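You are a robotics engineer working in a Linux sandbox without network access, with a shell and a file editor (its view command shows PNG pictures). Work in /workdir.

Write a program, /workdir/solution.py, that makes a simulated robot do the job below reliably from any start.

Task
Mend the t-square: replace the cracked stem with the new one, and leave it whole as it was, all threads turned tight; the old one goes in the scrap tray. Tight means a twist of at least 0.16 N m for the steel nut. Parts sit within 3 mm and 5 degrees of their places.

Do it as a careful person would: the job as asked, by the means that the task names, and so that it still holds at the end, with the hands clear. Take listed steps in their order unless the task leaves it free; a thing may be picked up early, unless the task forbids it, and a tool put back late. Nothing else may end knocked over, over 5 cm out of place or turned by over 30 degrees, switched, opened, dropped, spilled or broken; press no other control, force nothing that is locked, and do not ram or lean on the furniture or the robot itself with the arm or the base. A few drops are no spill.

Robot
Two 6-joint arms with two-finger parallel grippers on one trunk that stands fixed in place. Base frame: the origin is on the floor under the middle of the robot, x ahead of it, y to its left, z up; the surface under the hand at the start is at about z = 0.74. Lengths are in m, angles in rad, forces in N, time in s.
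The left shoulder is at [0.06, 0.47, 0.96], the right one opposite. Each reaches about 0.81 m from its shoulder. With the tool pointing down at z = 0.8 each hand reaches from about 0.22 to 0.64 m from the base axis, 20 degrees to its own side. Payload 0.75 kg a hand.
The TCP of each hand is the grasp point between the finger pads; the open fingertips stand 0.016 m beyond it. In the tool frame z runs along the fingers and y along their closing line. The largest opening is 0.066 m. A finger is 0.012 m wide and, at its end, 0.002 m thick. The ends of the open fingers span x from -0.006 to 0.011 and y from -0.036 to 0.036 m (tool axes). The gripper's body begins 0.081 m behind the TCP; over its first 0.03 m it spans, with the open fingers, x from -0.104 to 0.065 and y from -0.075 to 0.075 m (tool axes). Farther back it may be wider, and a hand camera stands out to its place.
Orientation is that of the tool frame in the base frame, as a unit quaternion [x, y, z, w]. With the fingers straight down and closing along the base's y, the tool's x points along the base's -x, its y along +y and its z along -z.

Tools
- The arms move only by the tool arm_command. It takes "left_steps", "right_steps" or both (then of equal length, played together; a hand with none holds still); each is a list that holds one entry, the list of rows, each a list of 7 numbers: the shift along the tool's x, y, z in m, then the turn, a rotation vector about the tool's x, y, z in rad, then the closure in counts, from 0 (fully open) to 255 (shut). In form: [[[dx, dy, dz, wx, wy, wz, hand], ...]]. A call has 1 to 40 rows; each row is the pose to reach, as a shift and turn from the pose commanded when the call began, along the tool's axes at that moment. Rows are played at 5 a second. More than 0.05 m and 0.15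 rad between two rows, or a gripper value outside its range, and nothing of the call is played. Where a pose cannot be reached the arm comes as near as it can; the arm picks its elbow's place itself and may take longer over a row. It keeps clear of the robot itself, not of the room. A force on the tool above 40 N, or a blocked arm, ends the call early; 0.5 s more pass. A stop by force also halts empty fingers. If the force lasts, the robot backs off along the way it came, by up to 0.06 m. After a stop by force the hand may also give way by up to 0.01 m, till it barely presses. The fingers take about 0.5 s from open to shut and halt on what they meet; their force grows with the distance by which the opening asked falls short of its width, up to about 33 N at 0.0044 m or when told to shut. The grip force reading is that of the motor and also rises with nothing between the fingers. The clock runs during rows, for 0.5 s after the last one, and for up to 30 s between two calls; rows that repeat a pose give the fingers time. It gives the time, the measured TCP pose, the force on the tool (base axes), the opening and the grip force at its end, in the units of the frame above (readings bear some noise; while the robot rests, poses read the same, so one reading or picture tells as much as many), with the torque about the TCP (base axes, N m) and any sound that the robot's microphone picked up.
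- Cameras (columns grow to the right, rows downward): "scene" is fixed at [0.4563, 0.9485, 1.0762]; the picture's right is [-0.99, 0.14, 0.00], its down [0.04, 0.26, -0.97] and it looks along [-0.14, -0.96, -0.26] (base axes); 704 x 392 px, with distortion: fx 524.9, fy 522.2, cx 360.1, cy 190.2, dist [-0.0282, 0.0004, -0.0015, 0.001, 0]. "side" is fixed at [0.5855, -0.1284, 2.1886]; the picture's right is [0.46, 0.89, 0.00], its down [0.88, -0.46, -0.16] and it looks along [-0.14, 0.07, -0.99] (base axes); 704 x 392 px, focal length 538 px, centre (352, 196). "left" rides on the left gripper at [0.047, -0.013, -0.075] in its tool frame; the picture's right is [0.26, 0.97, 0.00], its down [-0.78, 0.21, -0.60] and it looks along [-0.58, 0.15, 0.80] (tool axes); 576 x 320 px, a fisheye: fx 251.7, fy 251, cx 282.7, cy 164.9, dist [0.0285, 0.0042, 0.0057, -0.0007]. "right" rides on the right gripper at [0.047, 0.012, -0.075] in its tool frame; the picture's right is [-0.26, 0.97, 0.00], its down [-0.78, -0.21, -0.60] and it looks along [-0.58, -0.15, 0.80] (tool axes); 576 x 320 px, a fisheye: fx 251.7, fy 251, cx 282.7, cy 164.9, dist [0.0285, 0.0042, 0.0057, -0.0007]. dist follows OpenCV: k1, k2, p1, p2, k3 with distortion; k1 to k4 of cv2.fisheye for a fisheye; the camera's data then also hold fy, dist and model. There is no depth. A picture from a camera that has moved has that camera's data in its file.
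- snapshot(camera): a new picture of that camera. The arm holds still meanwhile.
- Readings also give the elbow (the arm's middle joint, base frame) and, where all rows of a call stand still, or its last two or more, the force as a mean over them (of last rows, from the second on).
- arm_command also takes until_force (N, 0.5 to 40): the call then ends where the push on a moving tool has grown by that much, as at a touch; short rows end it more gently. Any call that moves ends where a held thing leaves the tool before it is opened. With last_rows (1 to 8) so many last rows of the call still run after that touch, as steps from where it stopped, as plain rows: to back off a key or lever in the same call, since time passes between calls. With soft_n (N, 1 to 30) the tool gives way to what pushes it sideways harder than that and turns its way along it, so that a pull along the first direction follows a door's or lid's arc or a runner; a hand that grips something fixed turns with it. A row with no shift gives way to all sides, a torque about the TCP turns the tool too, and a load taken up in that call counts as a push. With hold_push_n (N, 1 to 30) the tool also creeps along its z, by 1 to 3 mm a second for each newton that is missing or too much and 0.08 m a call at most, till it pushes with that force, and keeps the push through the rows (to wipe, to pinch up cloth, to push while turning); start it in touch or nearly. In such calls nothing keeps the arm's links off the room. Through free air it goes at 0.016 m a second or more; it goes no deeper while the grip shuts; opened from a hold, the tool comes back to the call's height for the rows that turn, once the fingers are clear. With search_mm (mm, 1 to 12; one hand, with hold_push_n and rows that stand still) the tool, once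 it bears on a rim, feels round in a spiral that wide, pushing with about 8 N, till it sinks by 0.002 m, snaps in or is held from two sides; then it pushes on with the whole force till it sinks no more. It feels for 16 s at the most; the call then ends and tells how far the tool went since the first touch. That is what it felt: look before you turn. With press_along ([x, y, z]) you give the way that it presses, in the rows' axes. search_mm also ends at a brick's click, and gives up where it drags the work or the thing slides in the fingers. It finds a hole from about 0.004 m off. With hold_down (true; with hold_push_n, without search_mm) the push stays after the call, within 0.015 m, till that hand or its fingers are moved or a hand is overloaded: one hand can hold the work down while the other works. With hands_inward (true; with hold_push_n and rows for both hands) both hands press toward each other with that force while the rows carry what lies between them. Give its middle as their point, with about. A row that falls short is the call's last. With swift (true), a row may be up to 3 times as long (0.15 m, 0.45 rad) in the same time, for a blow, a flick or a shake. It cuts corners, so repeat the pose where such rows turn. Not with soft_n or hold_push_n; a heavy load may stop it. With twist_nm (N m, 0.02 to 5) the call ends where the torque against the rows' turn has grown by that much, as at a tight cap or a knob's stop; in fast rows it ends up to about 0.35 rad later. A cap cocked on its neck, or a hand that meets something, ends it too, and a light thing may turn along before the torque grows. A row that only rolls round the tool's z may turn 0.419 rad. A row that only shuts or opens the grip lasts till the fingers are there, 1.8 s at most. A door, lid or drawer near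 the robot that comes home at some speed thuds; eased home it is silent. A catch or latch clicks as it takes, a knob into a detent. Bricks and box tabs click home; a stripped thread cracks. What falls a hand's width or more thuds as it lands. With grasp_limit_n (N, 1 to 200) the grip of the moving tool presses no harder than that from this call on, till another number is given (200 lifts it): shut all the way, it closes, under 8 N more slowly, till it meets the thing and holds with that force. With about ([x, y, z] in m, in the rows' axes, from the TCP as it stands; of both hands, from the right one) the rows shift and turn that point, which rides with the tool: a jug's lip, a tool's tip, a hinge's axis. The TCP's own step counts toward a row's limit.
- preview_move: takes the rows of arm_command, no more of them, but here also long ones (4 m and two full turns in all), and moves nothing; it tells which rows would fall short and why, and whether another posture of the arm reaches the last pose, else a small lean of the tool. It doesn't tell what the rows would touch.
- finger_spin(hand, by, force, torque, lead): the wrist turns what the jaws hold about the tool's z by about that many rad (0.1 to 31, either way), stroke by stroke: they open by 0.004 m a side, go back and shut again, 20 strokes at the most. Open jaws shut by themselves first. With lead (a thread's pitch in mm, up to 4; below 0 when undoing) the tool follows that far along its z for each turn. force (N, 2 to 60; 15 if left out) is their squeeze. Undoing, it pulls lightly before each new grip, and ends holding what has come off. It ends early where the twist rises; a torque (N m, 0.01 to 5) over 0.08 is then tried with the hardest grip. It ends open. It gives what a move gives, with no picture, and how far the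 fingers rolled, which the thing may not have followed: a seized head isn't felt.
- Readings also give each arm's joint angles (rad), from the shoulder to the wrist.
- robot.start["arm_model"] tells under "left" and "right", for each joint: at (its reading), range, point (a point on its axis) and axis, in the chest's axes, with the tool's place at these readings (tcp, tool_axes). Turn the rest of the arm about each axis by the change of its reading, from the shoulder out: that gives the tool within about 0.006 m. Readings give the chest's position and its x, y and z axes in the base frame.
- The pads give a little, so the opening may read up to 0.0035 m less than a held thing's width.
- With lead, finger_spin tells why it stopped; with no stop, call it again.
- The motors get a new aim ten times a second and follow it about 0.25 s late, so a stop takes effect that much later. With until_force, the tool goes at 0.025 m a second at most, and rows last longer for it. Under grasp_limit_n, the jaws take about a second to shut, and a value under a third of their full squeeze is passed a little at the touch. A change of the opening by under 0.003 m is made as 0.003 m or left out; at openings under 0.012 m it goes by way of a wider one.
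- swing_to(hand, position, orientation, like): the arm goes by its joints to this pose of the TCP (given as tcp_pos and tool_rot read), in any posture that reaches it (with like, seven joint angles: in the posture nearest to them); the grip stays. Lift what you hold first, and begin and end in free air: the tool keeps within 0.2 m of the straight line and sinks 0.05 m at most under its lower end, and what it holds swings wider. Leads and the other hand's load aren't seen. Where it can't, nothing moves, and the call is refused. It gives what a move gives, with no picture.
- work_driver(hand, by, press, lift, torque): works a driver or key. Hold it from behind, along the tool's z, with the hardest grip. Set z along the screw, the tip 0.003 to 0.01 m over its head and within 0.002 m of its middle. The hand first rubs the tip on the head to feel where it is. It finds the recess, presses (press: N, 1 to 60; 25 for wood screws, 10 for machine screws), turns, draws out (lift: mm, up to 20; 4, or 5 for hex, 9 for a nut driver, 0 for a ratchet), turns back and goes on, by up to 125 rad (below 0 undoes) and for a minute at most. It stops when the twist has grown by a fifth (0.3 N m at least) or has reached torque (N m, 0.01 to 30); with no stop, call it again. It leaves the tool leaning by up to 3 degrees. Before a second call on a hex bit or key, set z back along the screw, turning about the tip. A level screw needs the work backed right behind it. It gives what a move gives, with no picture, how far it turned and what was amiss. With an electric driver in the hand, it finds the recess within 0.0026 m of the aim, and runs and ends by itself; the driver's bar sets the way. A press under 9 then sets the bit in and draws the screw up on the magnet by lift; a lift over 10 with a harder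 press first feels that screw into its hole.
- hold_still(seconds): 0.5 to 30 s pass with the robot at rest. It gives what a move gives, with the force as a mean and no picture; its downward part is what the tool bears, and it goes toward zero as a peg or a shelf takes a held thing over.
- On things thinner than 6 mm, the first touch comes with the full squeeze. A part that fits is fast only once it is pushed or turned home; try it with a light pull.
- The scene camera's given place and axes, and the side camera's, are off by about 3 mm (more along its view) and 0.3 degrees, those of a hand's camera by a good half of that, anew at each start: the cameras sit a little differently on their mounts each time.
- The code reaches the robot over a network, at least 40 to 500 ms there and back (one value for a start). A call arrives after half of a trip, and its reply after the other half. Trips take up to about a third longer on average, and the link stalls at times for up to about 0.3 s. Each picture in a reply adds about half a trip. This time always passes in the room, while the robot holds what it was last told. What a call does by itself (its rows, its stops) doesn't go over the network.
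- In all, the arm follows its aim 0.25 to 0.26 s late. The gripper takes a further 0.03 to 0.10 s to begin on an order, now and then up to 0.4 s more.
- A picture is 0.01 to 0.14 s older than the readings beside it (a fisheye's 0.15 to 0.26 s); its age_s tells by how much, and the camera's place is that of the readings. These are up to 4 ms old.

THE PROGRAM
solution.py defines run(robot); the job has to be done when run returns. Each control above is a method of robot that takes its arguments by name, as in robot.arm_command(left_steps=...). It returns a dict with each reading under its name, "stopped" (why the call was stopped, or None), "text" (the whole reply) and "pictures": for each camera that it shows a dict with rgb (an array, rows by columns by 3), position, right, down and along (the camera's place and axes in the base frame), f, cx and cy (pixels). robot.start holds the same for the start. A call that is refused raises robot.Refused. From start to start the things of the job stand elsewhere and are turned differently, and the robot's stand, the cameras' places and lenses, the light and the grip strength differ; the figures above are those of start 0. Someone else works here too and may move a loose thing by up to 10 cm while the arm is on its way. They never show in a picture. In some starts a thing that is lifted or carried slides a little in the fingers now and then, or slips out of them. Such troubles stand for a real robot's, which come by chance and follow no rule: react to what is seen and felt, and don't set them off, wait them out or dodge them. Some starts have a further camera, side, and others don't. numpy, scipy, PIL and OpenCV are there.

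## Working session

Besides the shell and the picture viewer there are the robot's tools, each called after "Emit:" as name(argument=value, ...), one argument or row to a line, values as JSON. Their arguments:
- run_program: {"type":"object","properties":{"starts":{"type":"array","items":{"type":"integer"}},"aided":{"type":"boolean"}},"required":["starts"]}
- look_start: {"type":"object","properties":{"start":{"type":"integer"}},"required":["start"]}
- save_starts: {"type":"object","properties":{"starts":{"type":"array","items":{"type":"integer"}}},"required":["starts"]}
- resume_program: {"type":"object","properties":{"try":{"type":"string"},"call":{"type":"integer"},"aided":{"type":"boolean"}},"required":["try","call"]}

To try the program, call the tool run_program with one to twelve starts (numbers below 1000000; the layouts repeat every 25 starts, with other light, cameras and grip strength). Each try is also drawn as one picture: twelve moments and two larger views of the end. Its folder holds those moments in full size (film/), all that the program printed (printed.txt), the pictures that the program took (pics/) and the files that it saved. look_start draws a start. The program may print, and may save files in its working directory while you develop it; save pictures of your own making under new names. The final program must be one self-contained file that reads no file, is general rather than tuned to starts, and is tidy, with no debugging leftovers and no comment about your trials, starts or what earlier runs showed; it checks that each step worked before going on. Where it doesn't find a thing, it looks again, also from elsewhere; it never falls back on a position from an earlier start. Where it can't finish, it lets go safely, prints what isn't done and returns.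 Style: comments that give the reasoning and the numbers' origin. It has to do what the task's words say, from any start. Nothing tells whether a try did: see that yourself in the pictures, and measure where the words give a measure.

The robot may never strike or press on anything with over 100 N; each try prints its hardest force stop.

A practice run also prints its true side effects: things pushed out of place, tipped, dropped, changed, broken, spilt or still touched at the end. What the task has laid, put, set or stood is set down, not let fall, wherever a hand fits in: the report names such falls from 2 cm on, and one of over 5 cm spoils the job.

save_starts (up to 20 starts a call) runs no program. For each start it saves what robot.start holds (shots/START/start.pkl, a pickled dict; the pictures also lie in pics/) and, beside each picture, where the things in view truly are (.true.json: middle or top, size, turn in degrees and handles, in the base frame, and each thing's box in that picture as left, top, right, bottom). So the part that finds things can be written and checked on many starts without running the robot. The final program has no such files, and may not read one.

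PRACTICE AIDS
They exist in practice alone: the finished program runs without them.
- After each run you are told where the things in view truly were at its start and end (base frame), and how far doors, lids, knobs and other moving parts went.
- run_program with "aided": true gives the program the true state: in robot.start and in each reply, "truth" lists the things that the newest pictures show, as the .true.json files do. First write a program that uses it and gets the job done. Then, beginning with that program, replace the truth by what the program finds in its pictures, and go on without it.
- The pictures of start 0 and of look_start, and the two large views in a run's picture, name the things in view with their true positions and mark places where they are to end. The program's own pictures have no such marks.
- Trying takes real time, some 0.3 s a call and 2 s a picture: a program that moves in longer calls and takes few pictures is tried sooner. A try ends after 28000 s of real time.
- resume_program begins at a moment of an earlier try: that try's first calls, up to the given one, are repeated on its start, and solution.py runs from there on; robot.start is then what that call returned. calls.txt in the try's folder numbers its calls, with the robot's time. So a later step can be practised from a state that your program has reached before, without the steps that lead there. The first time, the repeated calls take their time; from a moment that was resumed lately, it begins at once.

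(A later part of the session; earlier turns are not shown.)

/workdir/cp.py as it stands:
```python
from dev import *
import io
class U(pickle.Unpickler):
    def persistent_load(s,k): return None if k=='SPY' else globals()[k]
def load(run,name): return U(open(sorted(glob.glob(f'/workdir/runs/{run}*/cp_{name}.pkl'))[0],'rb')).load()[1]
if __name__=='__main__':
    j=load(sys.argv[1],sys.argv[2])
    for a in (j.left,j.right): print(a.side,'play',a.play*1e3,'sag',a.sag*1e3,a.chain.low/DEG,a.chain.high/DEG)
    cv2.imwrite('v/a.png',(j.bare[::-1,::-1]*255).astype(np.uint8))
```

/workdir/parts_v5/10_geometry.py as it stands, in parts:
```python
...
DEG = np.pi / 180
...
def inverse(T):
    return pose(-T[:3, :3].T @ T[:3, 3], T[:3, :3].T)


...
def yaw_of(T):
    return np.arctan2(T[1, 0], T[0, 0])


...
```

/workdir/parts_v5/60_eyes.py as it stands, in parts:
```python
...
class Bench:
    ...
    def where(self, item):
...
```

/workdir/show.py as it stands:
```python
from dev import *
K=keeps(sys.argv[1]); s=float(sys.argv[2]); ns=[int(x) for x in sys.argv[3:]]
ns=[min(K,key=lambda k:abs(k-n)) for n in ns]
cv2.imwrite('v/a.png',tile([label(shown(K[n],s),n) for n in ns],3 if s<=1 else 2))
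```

```bash
cd /workdir; sed -n '/checkpoint s4/,$p' runs/029_start138/notes.txt | cut -c1-210 | head -90; grep -n SETBACK runs/029_start138/notes.txt | head -3
```

```text
[215] checkpoint s4
[220] look spare stem board 0.87 e0.66 384/443  [-0.45  0.27  0.31] [-0.05  0.02  0.15] off [-0.74 -0.14  0.03  1.35  0.28 -2.13]
[220] see new stem 0.91 0.91 0.09 e0.77 324 [-0.02 -0.01  0.03] [0.03 0.   0.  ]
[222] look spare stem board 0.72 e0.69 65/90  [1.39 0.28 0.3 ] [-0.1  -0.   -0.09] off [-0.63 -0.42  0.44  1.2   0.11 -1.78]
[222] see new stem 0.92 0.91 0.08 e0.79 319 [ 1.38 -0.03  0.5 ] [0.03 0.01 0.01]
[226] at new stem t=385.0 tcp [251.2   0.4  14.1] tilt [-14.4   0.6] j6 1.33 w 0.059 F [0.0, 0.3, 2.0] Mz -0.03 g 0.0  
[229] see new stem 0.90 0.90 0.10 e0.71 291 [0.08 0.16 0.89] [0.07 0.21 0.02]
[230] TEXT arm_command stopped in row 10 (right hand): the held thing left the tool; the commanded pose is now the measured one
[230] SETBACK the right arm did not get there (stopped in row 10 (right hand): the held thing left the tool; the commanded pose is now the measured one)
[236] look setting jig 0.70 e0.73 345/495  [ 0.61  0.42 -4.68] [-0.29  0.74 -0.5 ] off [ 0.53  0.96 -1.47 -1.89  0.83  1.68]
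[236] look scrap tray 0.62 e0.95 43/68  [ 6.27  0.9  -0.12] [ 0.05 -0.06 -0.08] off [ 0.55  0.36 -0.33 -1.91  0.28  1.3 ]
[236] spot new stem [ -2. -54.   6.] yaw -170 tilt 5 0.21 0.21 w0.08 n16 ev-9 gap -49 -25 m0 
[238] look setting jig 0.78 e0.81 338/434  [0.32 0.02 0.  ] [-0.03  0.06  0.23] off [ 0.59  0.49 -0.58 -1.99  0.48  1.56]
[238] look scrap tray 0.67 e0.96 37/55  [-0.34 -0.09  0.  ] [-0.    0.   -0.08] off [ 0.58  0.48 -0.57 -1.98  0.47  1.54]
[238] spot new stem [ -7. -54.   4.] yaw -177 tilt 5 0.00 0.00 w0.00 n0 ev0 gap -50 -26 m0 
[240] look setting jig 0.76 e0.84 358/474  [-0.21 -0.18  0.34] [ 0.01 -0.12 -0.11] off [ 0.55  0.33 -0.36 -1.9   0.31  1.36]
[240] look scrap tray 0.65 e0.96 51/79  [-0.08 -0.06  0.  ] [ 0.02 -0.01 -0.07] off [ 0.56  0.33 -0.36 -1.91  0.31  1.32]
[240] spot new stem [263. -90.  20.] yaw -145 tilt 17 0.88 0.87 w0.81 n249 ev339 gap -3 4 m180 BELIEVED
[243] look setting jig 0.72 e0.70 317/441  [-1.27 -1.12  3.02] [-0.11 -0.33 -0.66] off [-0.29 -0.47 -0.09  0.92  0.96 -0.61]
[243] look scrap tray 0.75 e0.98 81/108  [ 0.72 -0.17 -1.47] [0.22 0.15 0.17] off [-0.59 -0.33  0.    1.19  0.68 -1.18]
[243] spot new stem [265. -91.  25.] yaw -144 tilt 16 0.82 0.82 w0.81 n280 ev356 gap 3 9 m154 BELIEVED
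[248] look setting jig 0.70 e0.69 58/114  [-1.82 -1.24 -1.65] [-0.29 -0.17  0.17] off [-0.37 -0.01 -0.29  1.84  0.63 -1.84]
[248] see new stem 0.86 0.85 0.14 e0.71 250 [ 0.46 -1.28  5.02] [-0.79  1.25  0.58]
[250] look setting jig 0.49 e0.34 18/33  [0. 0. 0.] [0. 0. 0.] off [-0.37 -0.01 -0.29  1.84  0.63 -1.84]
[250] see new stem 0.79 0.79 0.20 e0.48 227 [-0.08  0.12  2.66] [-2.85  0.37 -0.02]
[254] at new stem t=476.7 tcp [217.9   0.9  13.4] tilt [-28.3   0. ] j6 2.07 w 0.0588 F [3.3, 2.1, 0.0] Mz -0.09 g 0.1  
[257] see new stem 0.78 0.77 0.21 e0.48 201 [-0.07 -0.2  -0.04] [-0.5   0.07  0.1 ]
[257] SETBACK the right arm cannot reach [ 0.35 -0.18  0.82]
[262] see new stem 0.77 0.77 0.23 e0.43 200 [ 0.08 -0.   -0.18] [-0.06 -0.06  0.  ]
[262] SETBACK the right arm cannot reach [ 0.35 -0.18  0.82]
[266] see new stem 0.77 0.77 0.23 e0.45 202 [ 0.   -0.   -0.15] [-0.1  -0.04  0.  ]
[266] SETBACK the right arm cannot reach [ 0.35 -0.18  0.82]
[270] see new stem 0.76 0.76 0.24 e0.43 198 [ 0.3   0.01 -0.26] [-0.23 -0.08 -0.  ]
[270] SETBACK the right arm cannot reach [ 0.35 -0.18  0.82]
[274] see new stem 0.74 0.74 0.26 e0.41 194 [-0.04  0.02 -0.16] [-0.09 -0.04 -0.01]
[274] SETBACK the right arm cannot reach [ 0.35 -0.18  0.82]
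[278] see new stem 0.76 0.75 0.24 e0.41 197 [ 0.3  -0.04 -0.04] [-0.14 -0.02  0.01]
[278] SETBACK the right arm cannot reach [ 0.35 -0.18  0.82]
[282] see new stem 0.76 0.75 0.24 e0.40 197 [ 0.08 -0.01 -0.11] [-0.01 -0.03  0.  ]
[282] SETBACK the right arm cannot reach [ 0.35 -0.18  0.82]
118:[167] SETBACK the setting jig is not where it was
167:[230] SETBACK the right arm did not get there (stopped in row 10 (right hand): the held thing left the tool; the commanded pose is now the measured one)
186:[257] SETBACK the right arm cannot reach [ 0.35 -0.18  0.82]
```

View /workdir/runs/029_start138/film.png

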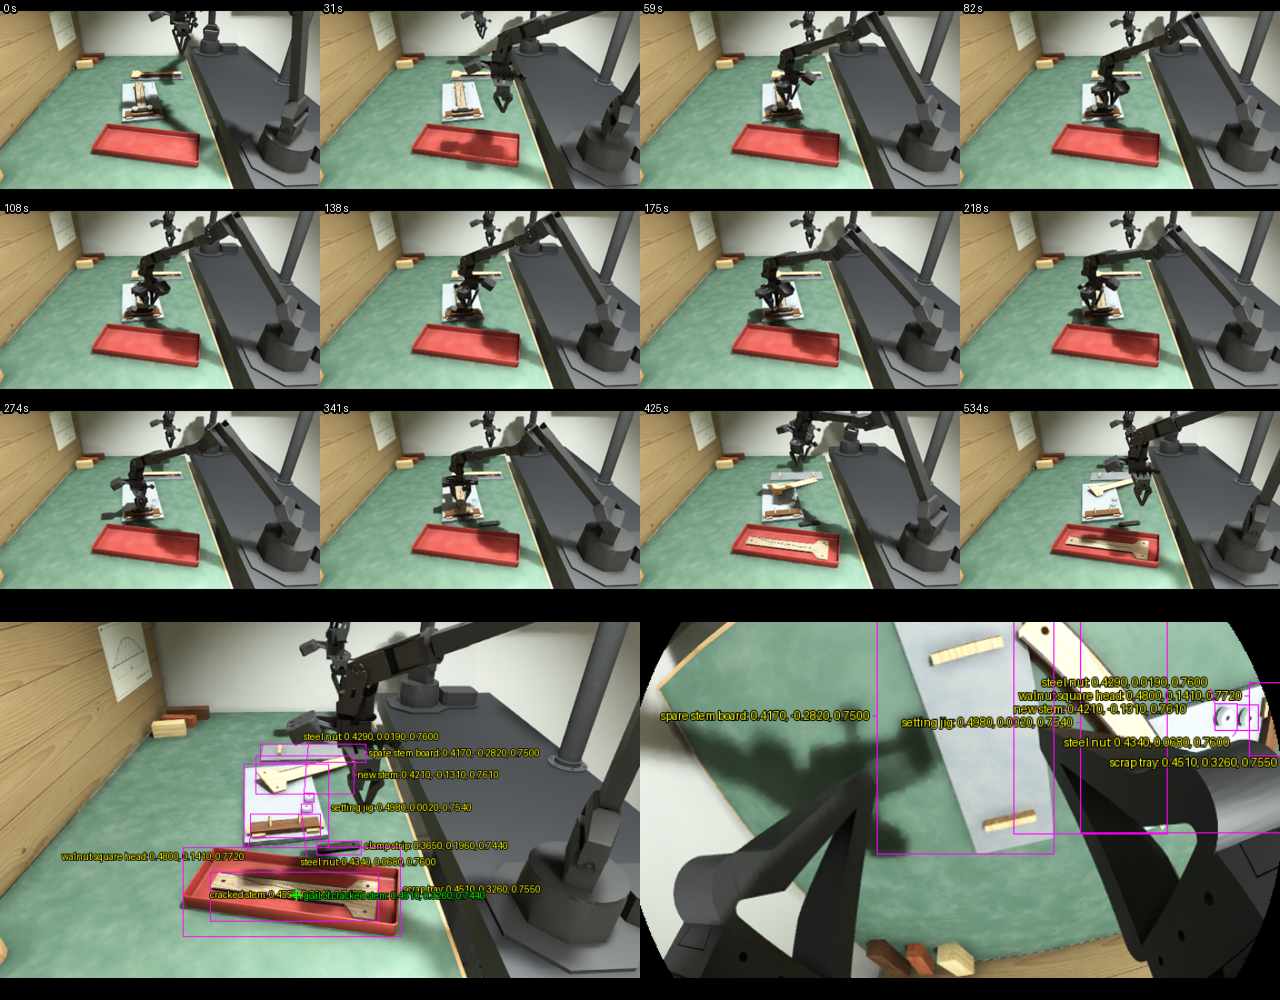

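```bash
cd /workdir && for r in 142 124; do echo == $r; grep -B5 -A14 SETBACK runs/029_start$r/notes.txt | grep -v "look s\|TEXT" | cut -c1-170; done; echo == 106;  grep -B8 -A14 SETBACK runs/029_start106/notes.txt | cut -c1-170;  echo == 138; grep -B8 -A10 "SETBACK the setting" runs/029_start138/notes.txt | cut -c1-170
```

```text
== 142
[167] see cracked stem 0.96 0.96 0.03 e0.89 293 [-0.22  0.   -0.12] [ 0.04 -0.11 -0.  ]
[169] see cracked stem 0.95 0.94 0.05 e0.84 285 [ 1.07 -0.23  0.19] [ 0.06  0.03 -0.01]
[171] at cracked stem t=319.0 tcp [51.   0.5 13.8] tilt [8.3 0.1] j6 -0.83 w 0.0589 F [-1.5, 1.6, 0.5] Mz -0.04 g 0.0  
[173] SETBACK the left arm did not get there (stopped in row 6 (left hand): the held thing left the tool; the commanded pose is now the measured one)
[179] spot cracked stem [133.  -2.  33.] yaw -80 tilt 1 0.94 0.93 w0.80 n222 ev287 gap -22 2 m195 BELIEVED
[181] spot cracked stem [135.  -1.  30.] yaw -79 tilt 2 0.95 0.93 w0.91 n265 ev340 gap -21 2 m240 BELIEVED
[184] see cracked stem 0.96 0.96 0.03 e0.79 292 [-0.95 -0.66 -0.19] [ 0.02 -0.14 -0.22]
[186] see cracked stem 0.93 0.92 0.06 e0.73 282 [ 0.24 -0.12  0.23] [0.07 0.06 0.08]
[187] at cracked stem t=380.9 tcp [51.4  0.6 14. ] tilt [ 8.2 -0.4] j6 -0.84 w 0.0589 F [1.0, -0.6, 0.5] Mz -0.02 g 0.1  
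[190] see cracked stem 0.91 0.91 0.08 e0.74 260 [0.24 0.02 0.  ] [0.33 0.   0.04]
== 124
[97] grip t=186.6 tcp [ 0.5  0.2 19.3] tilt [-0.   0.2] j6 -2.89 w 0.0428 F [1.6, -2.1, -0.8] Mz 0.01 g 0.1  
[99] undo 5.538989507269658 6.461690689530952 []
[101] see first nut 0.82 0.82 0.18 e0.82 32 [ 0.24  0.3  -0.57] [-0.17  0.26  0.  ]
[103] SETBACK the left arm did not get there (stopped in row 4 (left hand): the held thing left the tool; the commanded pose is now the measured one)
[109] spot first nut [ 91. -82.  23.] yaw -0 tilt 4 0.40 0.40 w0.40 n25 ev17 gap 2 3 m0 
[111] spot first nut [104.  68.  26.] yaw 1 tilt 152 0.79 0.79 w0.76 n19 ev41 gap 1 3 m9 
[113] spot first nut [ 20. -23.  50.] yaw 101 tilt 117 0.74 0.68 w0.58 n30 ev37 gap 2 6 m2 
[115] spot first nut [  72. -128.    3.] yaw 0 tilt 2 0.84 0.84 w0.84 n48 ev119 gap -3 -3 m30 BELIEVED
--
[403] see second nut 1.00 1.00 0.00 e0.99 65 [-0.47 -0.42 -0.03] [-0.01  0.02  0.06]
[405] see second nut 0.87 0.87 0.13 e0.87 54 [-0.72  0.21  0.02] [-0.01  0.01 -0.  ]
[413] at second nut t=761.6 tcp [-0.5  0.1 20. ] tilt [-0.3  0.5] j6 0.06 w 0.0377 F [0.9, 1.3, -1.3] Mz 0.0 g 0.1  
[415] SETBACK the left arm did not get there (stopped in row 5 (left hand): the held thing left the tool; the commanded pose is now the measured one)
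[421] spot second nut [116. -57.  20.] yaw 0 tilt 0 0.99 0.99 w0.98 n68 ev187 gap -1 -1 m66 BELIEVED
[423] spot second nut [116. -57.  19.] yaw 0 tilt 0 1.00 1.00 w0.99 n70 ev197 gap -2 -2 m70 BELIEVED
[426] see second nut 0.93 0.93 0.07 e0.92 63 [-0.9  -0.65  0.2 ] [-0.01  0.05  0.04]
[428] see second nut 0.81 0.81 0.19 e0.81 52 [-0.38 -0.5  -0.03] [ 0.05  0.01 -0.07]
[430] at second nut t=790.5 tcp [ 0.5 -0.5 20.7] tilt [ 0.1 -0.3] j6 0.06 w 0.038 F [1.2, -3.0, 0.7] Mz 0.03 g 0.1  
[433] see second nut 0.97 0.97 0.03 e0.96 38 [0.03 0.07 0.2 ] [0.05 0.08 0.  ]
== 106
[251] see new stem 0.93 0.93 0.07 e0.68 269 [0.22 0.97 0.54] [ 0.14 -0.01  0.18]
[251] confirm new stem [0.22 0.97 0.54]
[251] checkpoint s5
[255] look setting jig 0.66 e0.69 46/90  [-2.29 -1.69 -1.15] [-0.01  0.22 -0.3 ] off [ 0.34  0.49 -1.05  1.2  -3.29 -0.77]
[255] see clamp strip 0.26 0.11 0.04 e0.28 11 [ 4.41 -2.28 -0.38] [-0.02  0.01 -0.61]
[257] look setting jig 0.73 e0.77 28/43  [0.79 0.02 1.72] [-0.25 -0.03  0.02] off [ 0.3   0.43 -1.34  1.47 -2.8  -0.98]
[257] see clamp strip 0.21 0.09 0.04 e0.21 10 [-2.64 -1.29  0.04] [-0.03  0.02  0.23]
[260] at clamp strip t=428.4 tcp [ 0.3  2.6 18.4] tilt [-0.6 -0.1] j6 2.46 w 0.0391 F [-3.1, 2.3, 1.2] Mz 0.06 g 0.1  
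[261] SETBACK the clamp strip is not where it was
[266] look setting jig 0.83 e0.79 424/529  [ 0.24  0.1  -2.42] [ 0.5  -0.07  0.19] off [ 0.46  0.45 -0.85  1.07 -3.67 -0.45]
[266] look scrap tray 0.76 e0.88 48/58  [-0.09 -3.45  0.26] [-0.05 -0.05 -0.37] off [ 0.45  0.42 -0.85  1.07 -3.57 -0.55]
[266] spot clamp strip [  57. -186.    4.] yaw 4 tilt 0 0.99 0.99 w0.97 n98 ev279 gap 0 0 m96 BELIEVED
[268] look setting jig 0.73 e0.76 197/268  [0.1  0.91 1.25] [-0.31 -0.02 -0.03] off [ 0.23  0.43 -1.16  1.39 -3.14 -0.99]
[268] look scrap tray 0.25 e0.67 13/53  [0. 0. 0.] [0. 0. 0.] off [ 0.23  0.43 -1.16  1.39 -3.14 -0.99]
[268] spot clamp strip [  59. -186.    5.] yaw 3 tilt 0 0.92 0.80 w0.92 n97 ev265 gap 0 0 m81 BELIEVED
[271] look setting jig 0.82 e0.86 62/76  [-0.09 -0.78  0.15] [-0.02 -0.02  0.03] off [ 0.29  0.34 -1.    1.42 -3.19 -0.92]
[271] see clamp strip 0.79 0.55 0.00 e0.78 78 [-0.19 -0.99  0.4 ] [ 0.07 -0.01 -0.38]
[273] look setting jig 0.79 e0.96 16/20  [0. 0. 0.] [0. 0. 0.] off [ 0.29  0.34 -1.    1.42 -3.19 -0.92]
[273] see clamp strip 0.86 0.67 0.00 e0.85 77 [-0.12 -0.17 -0.21] [-0.03 -0.08  0.1 ]
[275] at clamp strip t=462.1 tcp [ 0.4  2.6 18.8] tilt [-0.1 -0.1] j6 2.54 w 0.0391 F [-0.4, 1.1, 1.0] Mz 0.01 g 0.0  
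[278] look setting jig 0.66 e0.72 90/141  [-0.12  0.35  0.29] [-0.07 -0.08 -0.  ] off [ 0.2   0.3  -1.01  1.54 -3.19 -1.07]
[278] see clamp strip 0.98 0.95 0.00 e0.98 92 [-0.21  0.05 -0.79] [ 0.44  0.51 -0.21]
[280] look setting jig 0.90 e0.64 155/176  [ 1.03 -1.25 -1.43] [ 1.06  0.06 -0.34] off [ 0.63 -0.36  0.54  0.81 -4.88 -0.79]
== 138
[159] look setting jig 0.89 e0.77 148/164  [ 0.01 -0.54 -0.15] [-0.05  0.06  0.04] off [ 0.76  0.28 -0.38 -1.97  0.01  1.44]
[159] see clamp strip 0.92 0.91 0.07 e0.92 93 [-0.06  0.44 -0.09] [ 0.72  0.09 -0.35]
[161] look scrap tray 0.70 e0.94 75/108  [0.93 3.29 1.35] [0.01 0.04 0.35] off [ 0.67  0.06 -0.32 -1.96  0.21  1.42]
[161] look setting jig 0.66 e0.67 128/210  [-1.13  0.72 -0.41] [-0.01  0.33  0.  ] off [ 0.67  0.15 -0.37 -2.23  0.43  1.72]
[163] look setting jig 0.58 e0.66 38/67  [-0.35  0.6  -0.21] [-0.06  0.05  0.07] off [ 0.56  0.24 -0.5  -2.22  0.54  1.66]
[163] see clamp strip 0.94 0.92 0.05 e0.93 93 [-0.07 -0.02  0.06] [ 0.25 -0.06 -0.01]
[164] set down t=288.8 tcp [ 1.4  3.4 20.4] tilt [-0.3 -1. ] j6 0.81 w 0.0228 F [1.4, -0.4, 2.9] Mz 0.03 g 32.6  
[167] look setting jig 0.31 e0.45 19/62  [0. 0. 0.] [0. 0. 0.] off [ 0.56  0.24 -0.5  -2.22  0.54  1.66]
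[167] SETBACK the setting jig is not where it was
[171] spot setting jig [0.49 0.15] -84 0.80 0.71 404 655
[171] spot setting jig [ 0.52 -0.13] 96 0.47 0.28 204 60
[171] spot setting jig [ 0.52 -0.18] 96 0.49 0.17 176 5
[171] spot setting jig [0.48 0.19] -84 0.37 0.14 197 -128
[173] spot setting jig [0.48 0.14] -80 0.82 0.78 397 672
[173] spot setting jig [ 0.53 -0.13] 100 0.48 0.33 210 92
[173] spot setting jig [0.47 0.19] -80 0.82 0.79 399 678
[173] spot setting jig [ 0.47 -0.12] 80 0.36 0.12 172 -89
[176] look setting jig 0.55 e0.62 62/109  [-0.63  2.26  0.14] [-0.12 -0.1   0.32] off [ 0.27  0.04  0.13 -1.81 -0.18  1.85]
[176] see clamp strip 0.93 0.92 0.06 e0.93 112 [-1.47  0.14 -0.05] [ 0.01 -0.09  1.26]
```

```bash
cd /workdir && grep -n "clamp strip\|set down" runs/029_start106/notes.txt | sed -n 1,16p | cut -c1-150; python3 - <<'E'
from cp import *
j=load('029_start106','s5'); print((inverse(j.where(j.jig))@j.where(j.strip))[:3,3]*1e3, yaw_of(j.where(j.strip))/DEG)
E
python3 show.py 029_start106 0.9 188 255 257 266 2>&1 | tail -1
```

```text
78:[101] set down t=184.7 tcp [-0.8 -0.3 20.5] tilt [-0.2 -1. ] j6 0.15 w 0.0216 F [-4.7, 3.4, 0.4] Mz 0.02 g 25.3  
115:[165] set down t=290.3 tcp [-1.4 -0.3 23. ] tilt [-0.1  0.4] j6 0.24 w 0.0216 F [-7.4, 6.2, 1.6] Mz -0.02 g 25.3  
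120:[171] see clamp strip 0.86 0.70 0.02 e0.85 89 [ 0.04 -0.12  0.15] [ 0.04  0.01 -0.  ]
122:[173] see clamp strip 0.88 0.76 0.04 e0.87 96 [ 0.09 -0.05  0.15] [-0.    0.01 -0.05]
123:[175] at clamp strip t=302.2 tcp [-0.8  2.7 18.7] tilt [-0.1 -0.3] j6 0.69 w 0.0386 F [-2.2, 1.5, 0.9] Mz 0.02 g 0.1  
125:[178] see clamp strip 0.96 0.92 0.01 e0.96 88 [-0.11  0.05 -1.58] [ 1.23  0.05 -0.29]
129:[182] see clamp strip 0.82 0.60 0.00 e0.81 52 [ 0.33 -0.19  0.58] [-0.44 -0.25  0.18]
130:[183] set down t=313.7 tcp [ 1.   3.  20.1] tilt [ 0.2 -1.2] j6 2.45 w 0.023 F [-1.0, 2.0, 3.8] Mz 0.04 g 25.6  
132:[186] see clamp strip 0.85 0.65 0.00 e0.84 82 [-0.21  0.86  0.39] [0.05 0.04 0.91]
184:[255] see clamp strip 0.26 0.11 0.04 e0.28 11 [ 4.41 -2.28 -0.38] [-0.02  0.01 -0.61]
186:[257] see clamp strip 0.21 0.09 0.04 e0.21 10 [-2.64 -1.29  0.04] [-0.03  0.02  0.23]
187:[260] at clamp strip t=428.4 tcp [ 0.3  2.6 18.4] tilt [-0.6 -0.1] j6 2.46 w 0.0391 F [-3.1, 2.3, 1.2] Mz 0.06 g 0.1  
188:[261] SETBACK the clamp strip is not where it was
191:[266] spot clamp strip [  57. -186.    4.] yaw 4 tilt 0 0.99 0.99 w0.97 n98 ev279 gap 0 0 m96 BELIEVED
194:[268] spot clamp strip [  59. -186.    5.] yaw 3 tilt 0 0.92 0.80 w0.92 n97 ev265 gap 0 0 m81 BELIEVED
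196:[271] see clamp strip 0.79 0.55 0.00 e0.78 78 [-0.19 -0.99  0.4 ] [ 0.07 -0.01 -0.38]
[  21.77 -122.7     0.39] 7.5660098386430965
```

View /workdir/v/a.png

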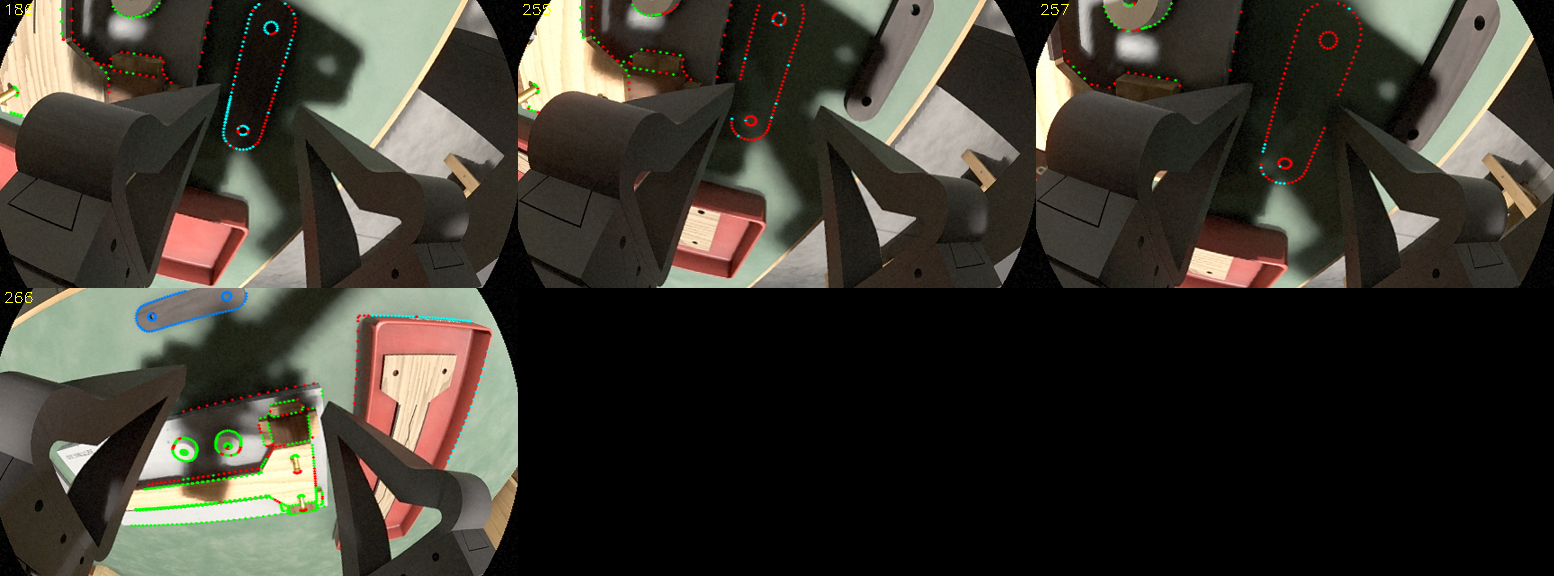

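```bash
cd /workdir && cat runs/02[489]_*/notes.txt | grep "see .* stem" | awk '{e=substr($8,2); print e}' | sort -n | awk '{a[NR]=$1} END{print NR,a[1],a[2],a[3],a[5],a[10],a[int(NR*.05)],a[int(NR/2)]}'; grep -H "see .* stem .* e0\.[0-4]" runs/02[489]_*/notes.txt | cut -c6-140 | head -20; sed -n '/^class Fit/,$p' parts/30_fit.py
```

```text
488 0.34 0.36 0.39 0.40 0.43 0.51 0.72
024_start104/notes.txt:[220] see new stem 0.82 0.81 0.17 e0.49 261 [0.54 0.4  0.29] [ 0.04 -0.05 -0.05]
024_start107/notes.txt:[223] see new stem 0.81 0.81 0.19 e0.44 245 [-1.69  0.03  1.72] [0.1  0.33 0.01]
024_start108/notes.txt:[206] see new stem 0.73 0.73 0.27 e0.42 213 [-0.64 -1.67  1.32] [-0.4   0.07  0.41]
024_start109/notes.txt:[186] see cracked stem 0.80 0.79 0.20 e0.44 236 [1.58 0.27 0.09] [ 0.03 -0.17 -0.27]
028_start114/notes.txt:[216] see new stem 0.64 0.64 0.36 e0.39 186 [-0.95 -0.02  0.15] [-0.26  0.02  0.  ]
028_start115/notes.txt:[197] see cracked stem 0.60 0.60 0.40 e0.36 172 [ 1.04 -2.07  0.42] [0.02 0.12 0.68]
029_start101/notes.txt:[206] see new stem 0.73 0.72 0.26 e0.45 216 [-0.61 -0.23  1.25] [0.28 0.16 0.11]
029_start101/notes.txt:[208] see new stem 0.64 0.64 0.36 e0.40 195 [-1.18 -0.22  1.54] [-0.31  0.36  0.06]
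029_start121/notes.txt:[192] see new stem 0.66 0.66 0.34 e0.40 212 [-1.33 -0.02  0.26] [0.36 0.09 0.  ]
029_start122/notes.txt:[216] see new stem 0.70 0.70 0.30 e0.48 224 [-0.01  0.08 -0.55] [-0.02 -0.11 -0.02]
029_start138/notes.txt:[250] see new stem 0.79 0.79 0.20 e0.48 227 [-0.08  0.12  2.66] [-2.85  0.37 -0.02]
029_start138/notes.txt:[257] see new stem 0.78 0.77 0.21 e0.48 201 [-0.07 -0.2  -0.04] [-0.5   0.07  0.1 ]
029_start138/notes.txt:[262] see new stem 0.77 0.77 0.23 e0.43 200 [ 0.08 -0.   -0.18] [-0.06 -0.06  0.  ]
029_start138/notes.txt:[266] see new stem 0.77 0.77 0.23 e0.45 202 [ 0.   -0.   -0.15] [-0.1  -0.04  0.  ]
029_start138/notes.txt:[270] see new stem 0.76 0.76 0.24 e0.43 198 [ 0.3   0.01 -0.26] [-0.23 -0.08 -0.  ]
029_start138/notes.txt:[274] see new stem 0.74 0.74 0.26 e0.41 194 [-0.04  0.02 -0.16] [-0.09 -0.04 -0.01]
029_start138/notes.txt:[278] see new stem 0.76 0.75 0.24 e0.41 197 [ 0.3  -0.04 -0.04] [-0.14 -0.02  0.01]
029_start138/notes.txt:[282] see new stem 0.76 0.75 0.24 e0.40 197 [ 0.08 -0.01 -0.11] [-0.01 -0.03  0.  ]
029_start143/notes.txt:[197] see new stem 0.64 0.64 0.36 e0.34 196 [ 0.09 -0.03 -0.14] [ 0.2  -0.02  0.  ]
029_start143/notes.txt:[199] see new stem 0.81 0.79 0.17 e0.49 239 [-0.43 -0.77  1.17] [ 0.41 -0.64  0.34]
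class Fit:
    """A pose in camera axes with its covariance, and how well the picture bears it out."""

    def __init__(self, T, expected, covariance=None):
        self.T, self.expected, self.covariance = T, expected, covariance
        self.count = self.share = self.missing = self.support = self.endwise = self.weakest = self.evidence = self.merit = 0

    def judge(self, edges, found):
        lit = edges.profiles(edges.view.rgb, np.array([-2.0, 2.0])).mean(2).max(1) > 25
        self.count, self.share, self.missing = int(found.sum()), found.mean(), (lit & ~found).mean()
        # In the hand's shadow an edge may drown in the grain; there a miss counts only a third.
        weight = np.where(found | lit, 1, 1 / 3)
        self.support = self.count / weight.sum()
        # Only ends and holes show a slide along a long thing: those that 2 mm move by a pixel.
        motion = np.abs(edges.jacobian() @ carry_over(self.T)[:, :2]) * 2 * MM
        ends = weight[:, None] * np.minimum(motion, 1)
        borne_out = (ends[found].sum(0) + 1) / (ends.sum(0) + 1.5)  # the place in its own x, and in y
        self.endwise, self.weakest = borne_out[0], borne_out.min()
        self.evidence = (weight + 2 * ends[:, 0]) @ np.where(found, 1, -0.5)
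        self.edges, self.found, self.lit = edges, found, lit  # DEV
        return self


def search(edges, covariance):
    """The step within the prior that brings most points onto edges: a shrinking random search."""
    J, rng = edges.jacobian(), np.random.default_rng(0)
    root = np.linalg.cholesky(covariance + 1e-14 * np.eye(6))
    motion = J @ root
    reach = int(np.clip(3 * np.percentile(np.linalg.norm(motion, axis=1), 80), 4, 70))
    table = edges.table(reach)
    rows = np.arange(len(J))
    samples = np.vstack([np.zeros(6), 1.2 * rng.standard_normal((6000, 6))])
    blur = reach / 9
    while True:
        width = 2 * int(blur) + 1
        wide = cv2.blur(maximum_filter1d(table, width, axis=1), (width, 1))
        wide = np.pad(wide - 0.8 * wide.mean(1, keepdims=True), ((0, 0), (1, 1)))
        index = np.clip(np.rint(samples @ motion.T).astype(int) + reach + 1, 0, 2 * reach + 2)
        score = wide[rows, index].mean(1) - 0.002 * (samples**2).sum(1)
        best = samples[np.argsort(-score)[:40]]
        if blur < 0.6:
            return root @ best[0]
        # Scatter anew around the best, by as much as moves the points about one blur width.
        local = np.linalg.inv(motion.T @ motion / len(J) / (0.6 * blur) ** 2 + 4 * np.eye(6))
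        scatter = rng.standard_normal((2000, 6)) @ np.linalg.cholesky(local).T
        samples = np.vstack([best, np.repeat(best, 50, 0) + scatter])
        blur *= 0.7


def fit(edges_at, guess, covariance, least=12):
    """Fits a pose to a picture. `edges_at(T)` gives the edges to expect at a pose."""
    edges, prior = edges_at(guess), np.linalg.inv(covariance + 1e-14 * np.eye(6))
    expected = len(edges.points)
    if expected < least:
        return Fit(guess, expected)
    T = nudge(search(edges.only(slice(None, None, 1 + expected // 400)), covariance)) @ guess
    for reach in (4, 3, 2, 2):
        edges = edges_at(T)
        if len(edges.points) < least:
            return Fit(T, expected)
        offset, agreement = edges.locate(reach)
        J, step, error = edges.jacobian(), np.zeros(6), step_of(T @ inverse(guess))
        for _ in range(5):
            miss = offset - J @ step
            # Neighbouring points err together, so each counts as good to a whole pixel only.
            weight = agreement**2 / (1 + (miss / (0.3 * reach)) ** 2) ** 2
            information = J.T @ (weight[:, None] * J)
            step = np.linalg.solve(information + prior, J.T @ (weight * offset) - prior @ error)
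        T = nudge(step) @ T
    found = (agreement > 0.3) & (np.abs(offset - J @ step) < 1.0)
    return Fit(T, expected, np.linalg.inv(information + prior)).judge(edges, found)


def fit_long(edges_at, guess, covariance):
    """Long edges fit however far a thing is slid along its x, so if its ends do not, it is slid."""
    first = fit(edges_at, guess, covariance)
    if first.support < 0.4 or first.endwise > 0.6:
        return first
    along = carry_over(first.T)[:, 0] * 4 * MM
    fits = [fit(edges_at, T @ pose((way * MM, 0, 0)), covariance + np.outer(along, along))
            for T, way in zip([guess, first.T] * 4, (-30, -20, -10, 0, 0, 10, 20, 30))]
    best = max(fits, key=lambda found: found.evidence)
    # Eight more tries have more chances to fit by luck, so the best has to be clearly better.
    better = best.evidence > first.evidence + 15 + 0.1 * first.expected
    return best if better and best.endwise > 0.5 and best.support > 0.6 else first


def finger_points(points, side, opening):
    return (np.array(points, float) * MM + [0, opening / 2, 0]) * [1, side, 1]


def finger_edges(view, tool, opening):
    """The fingers' outline: dark inside, lighter outside, whatever lies behind it."""
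    points, tangents, within = [], [], []
    for side in (1, -1):
        for a, b, inner, count in FINGER_LINES:
            a, b, inner = finger_points([a, b, inner], side, opening)
            points += list(np.linspace(a, b, count))
            tangents += [unit(b - a)] * count
            within += [inner] * count
    edges = Edges(view, apply(tool, points), np.array(tangents) @ tool[:3, :3].T, any_hue=True)
    outward = np.sign(((edges.pixels - view.project(apply(tool, within))) * edges.normal).sum(1))
    edges.contrast = outward[:, None] * np.ones(3)
    return edges.only(view.inside(edges.pixels, 8))


def finger_mask(view, tool, opening):
    mask = np.zeros((view.height, view.width), np.uint8)
    for side in (1, -1):
        for hull in FINGER_HULLS:
            corners = apply(tool, finger_points(hull, side, opening))
            # Straight edges bend in a fisheye, so points between the corners are added.
            cloud = np.vstack([(1 - t) * corners[:, None] + t * corners for t in (0, 0.25, 0.5)])
            outline = cv2.convexHull(view.project(cloud.reshape(-1, 3)).astype(np.int32))
            cv2.fillConvexPoly(mask, outline, 1)
    return cv2.dilate(mask, np.ones((9, 9), np.uint8)).astype(np.float32)


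class Group(Shape):
    """Several shapes that lie together, each at its own pose."""

    def __init__(self, members):
        self.prisms, self.planes, points, tangents, owner = [], [], [], [], []
        for shape, T in members:
            owner.append(shape.owner + len(self.prisms))
            self.prisms += shape.prisms
            for normal, offset in shape.planes:
                normal = normal @ T[:3, :3].T
                self.planes.append((normal, offset + normal @ T[:3, 3]))
            points.append(apply(T, shape.points))
            tangents.append(shape.tangents @ T[:3, :3].T)
        self.points, self.tangents = np.vstack(points), np.vstack(tangents)
        self.owner = np.concatenate(owner)
```

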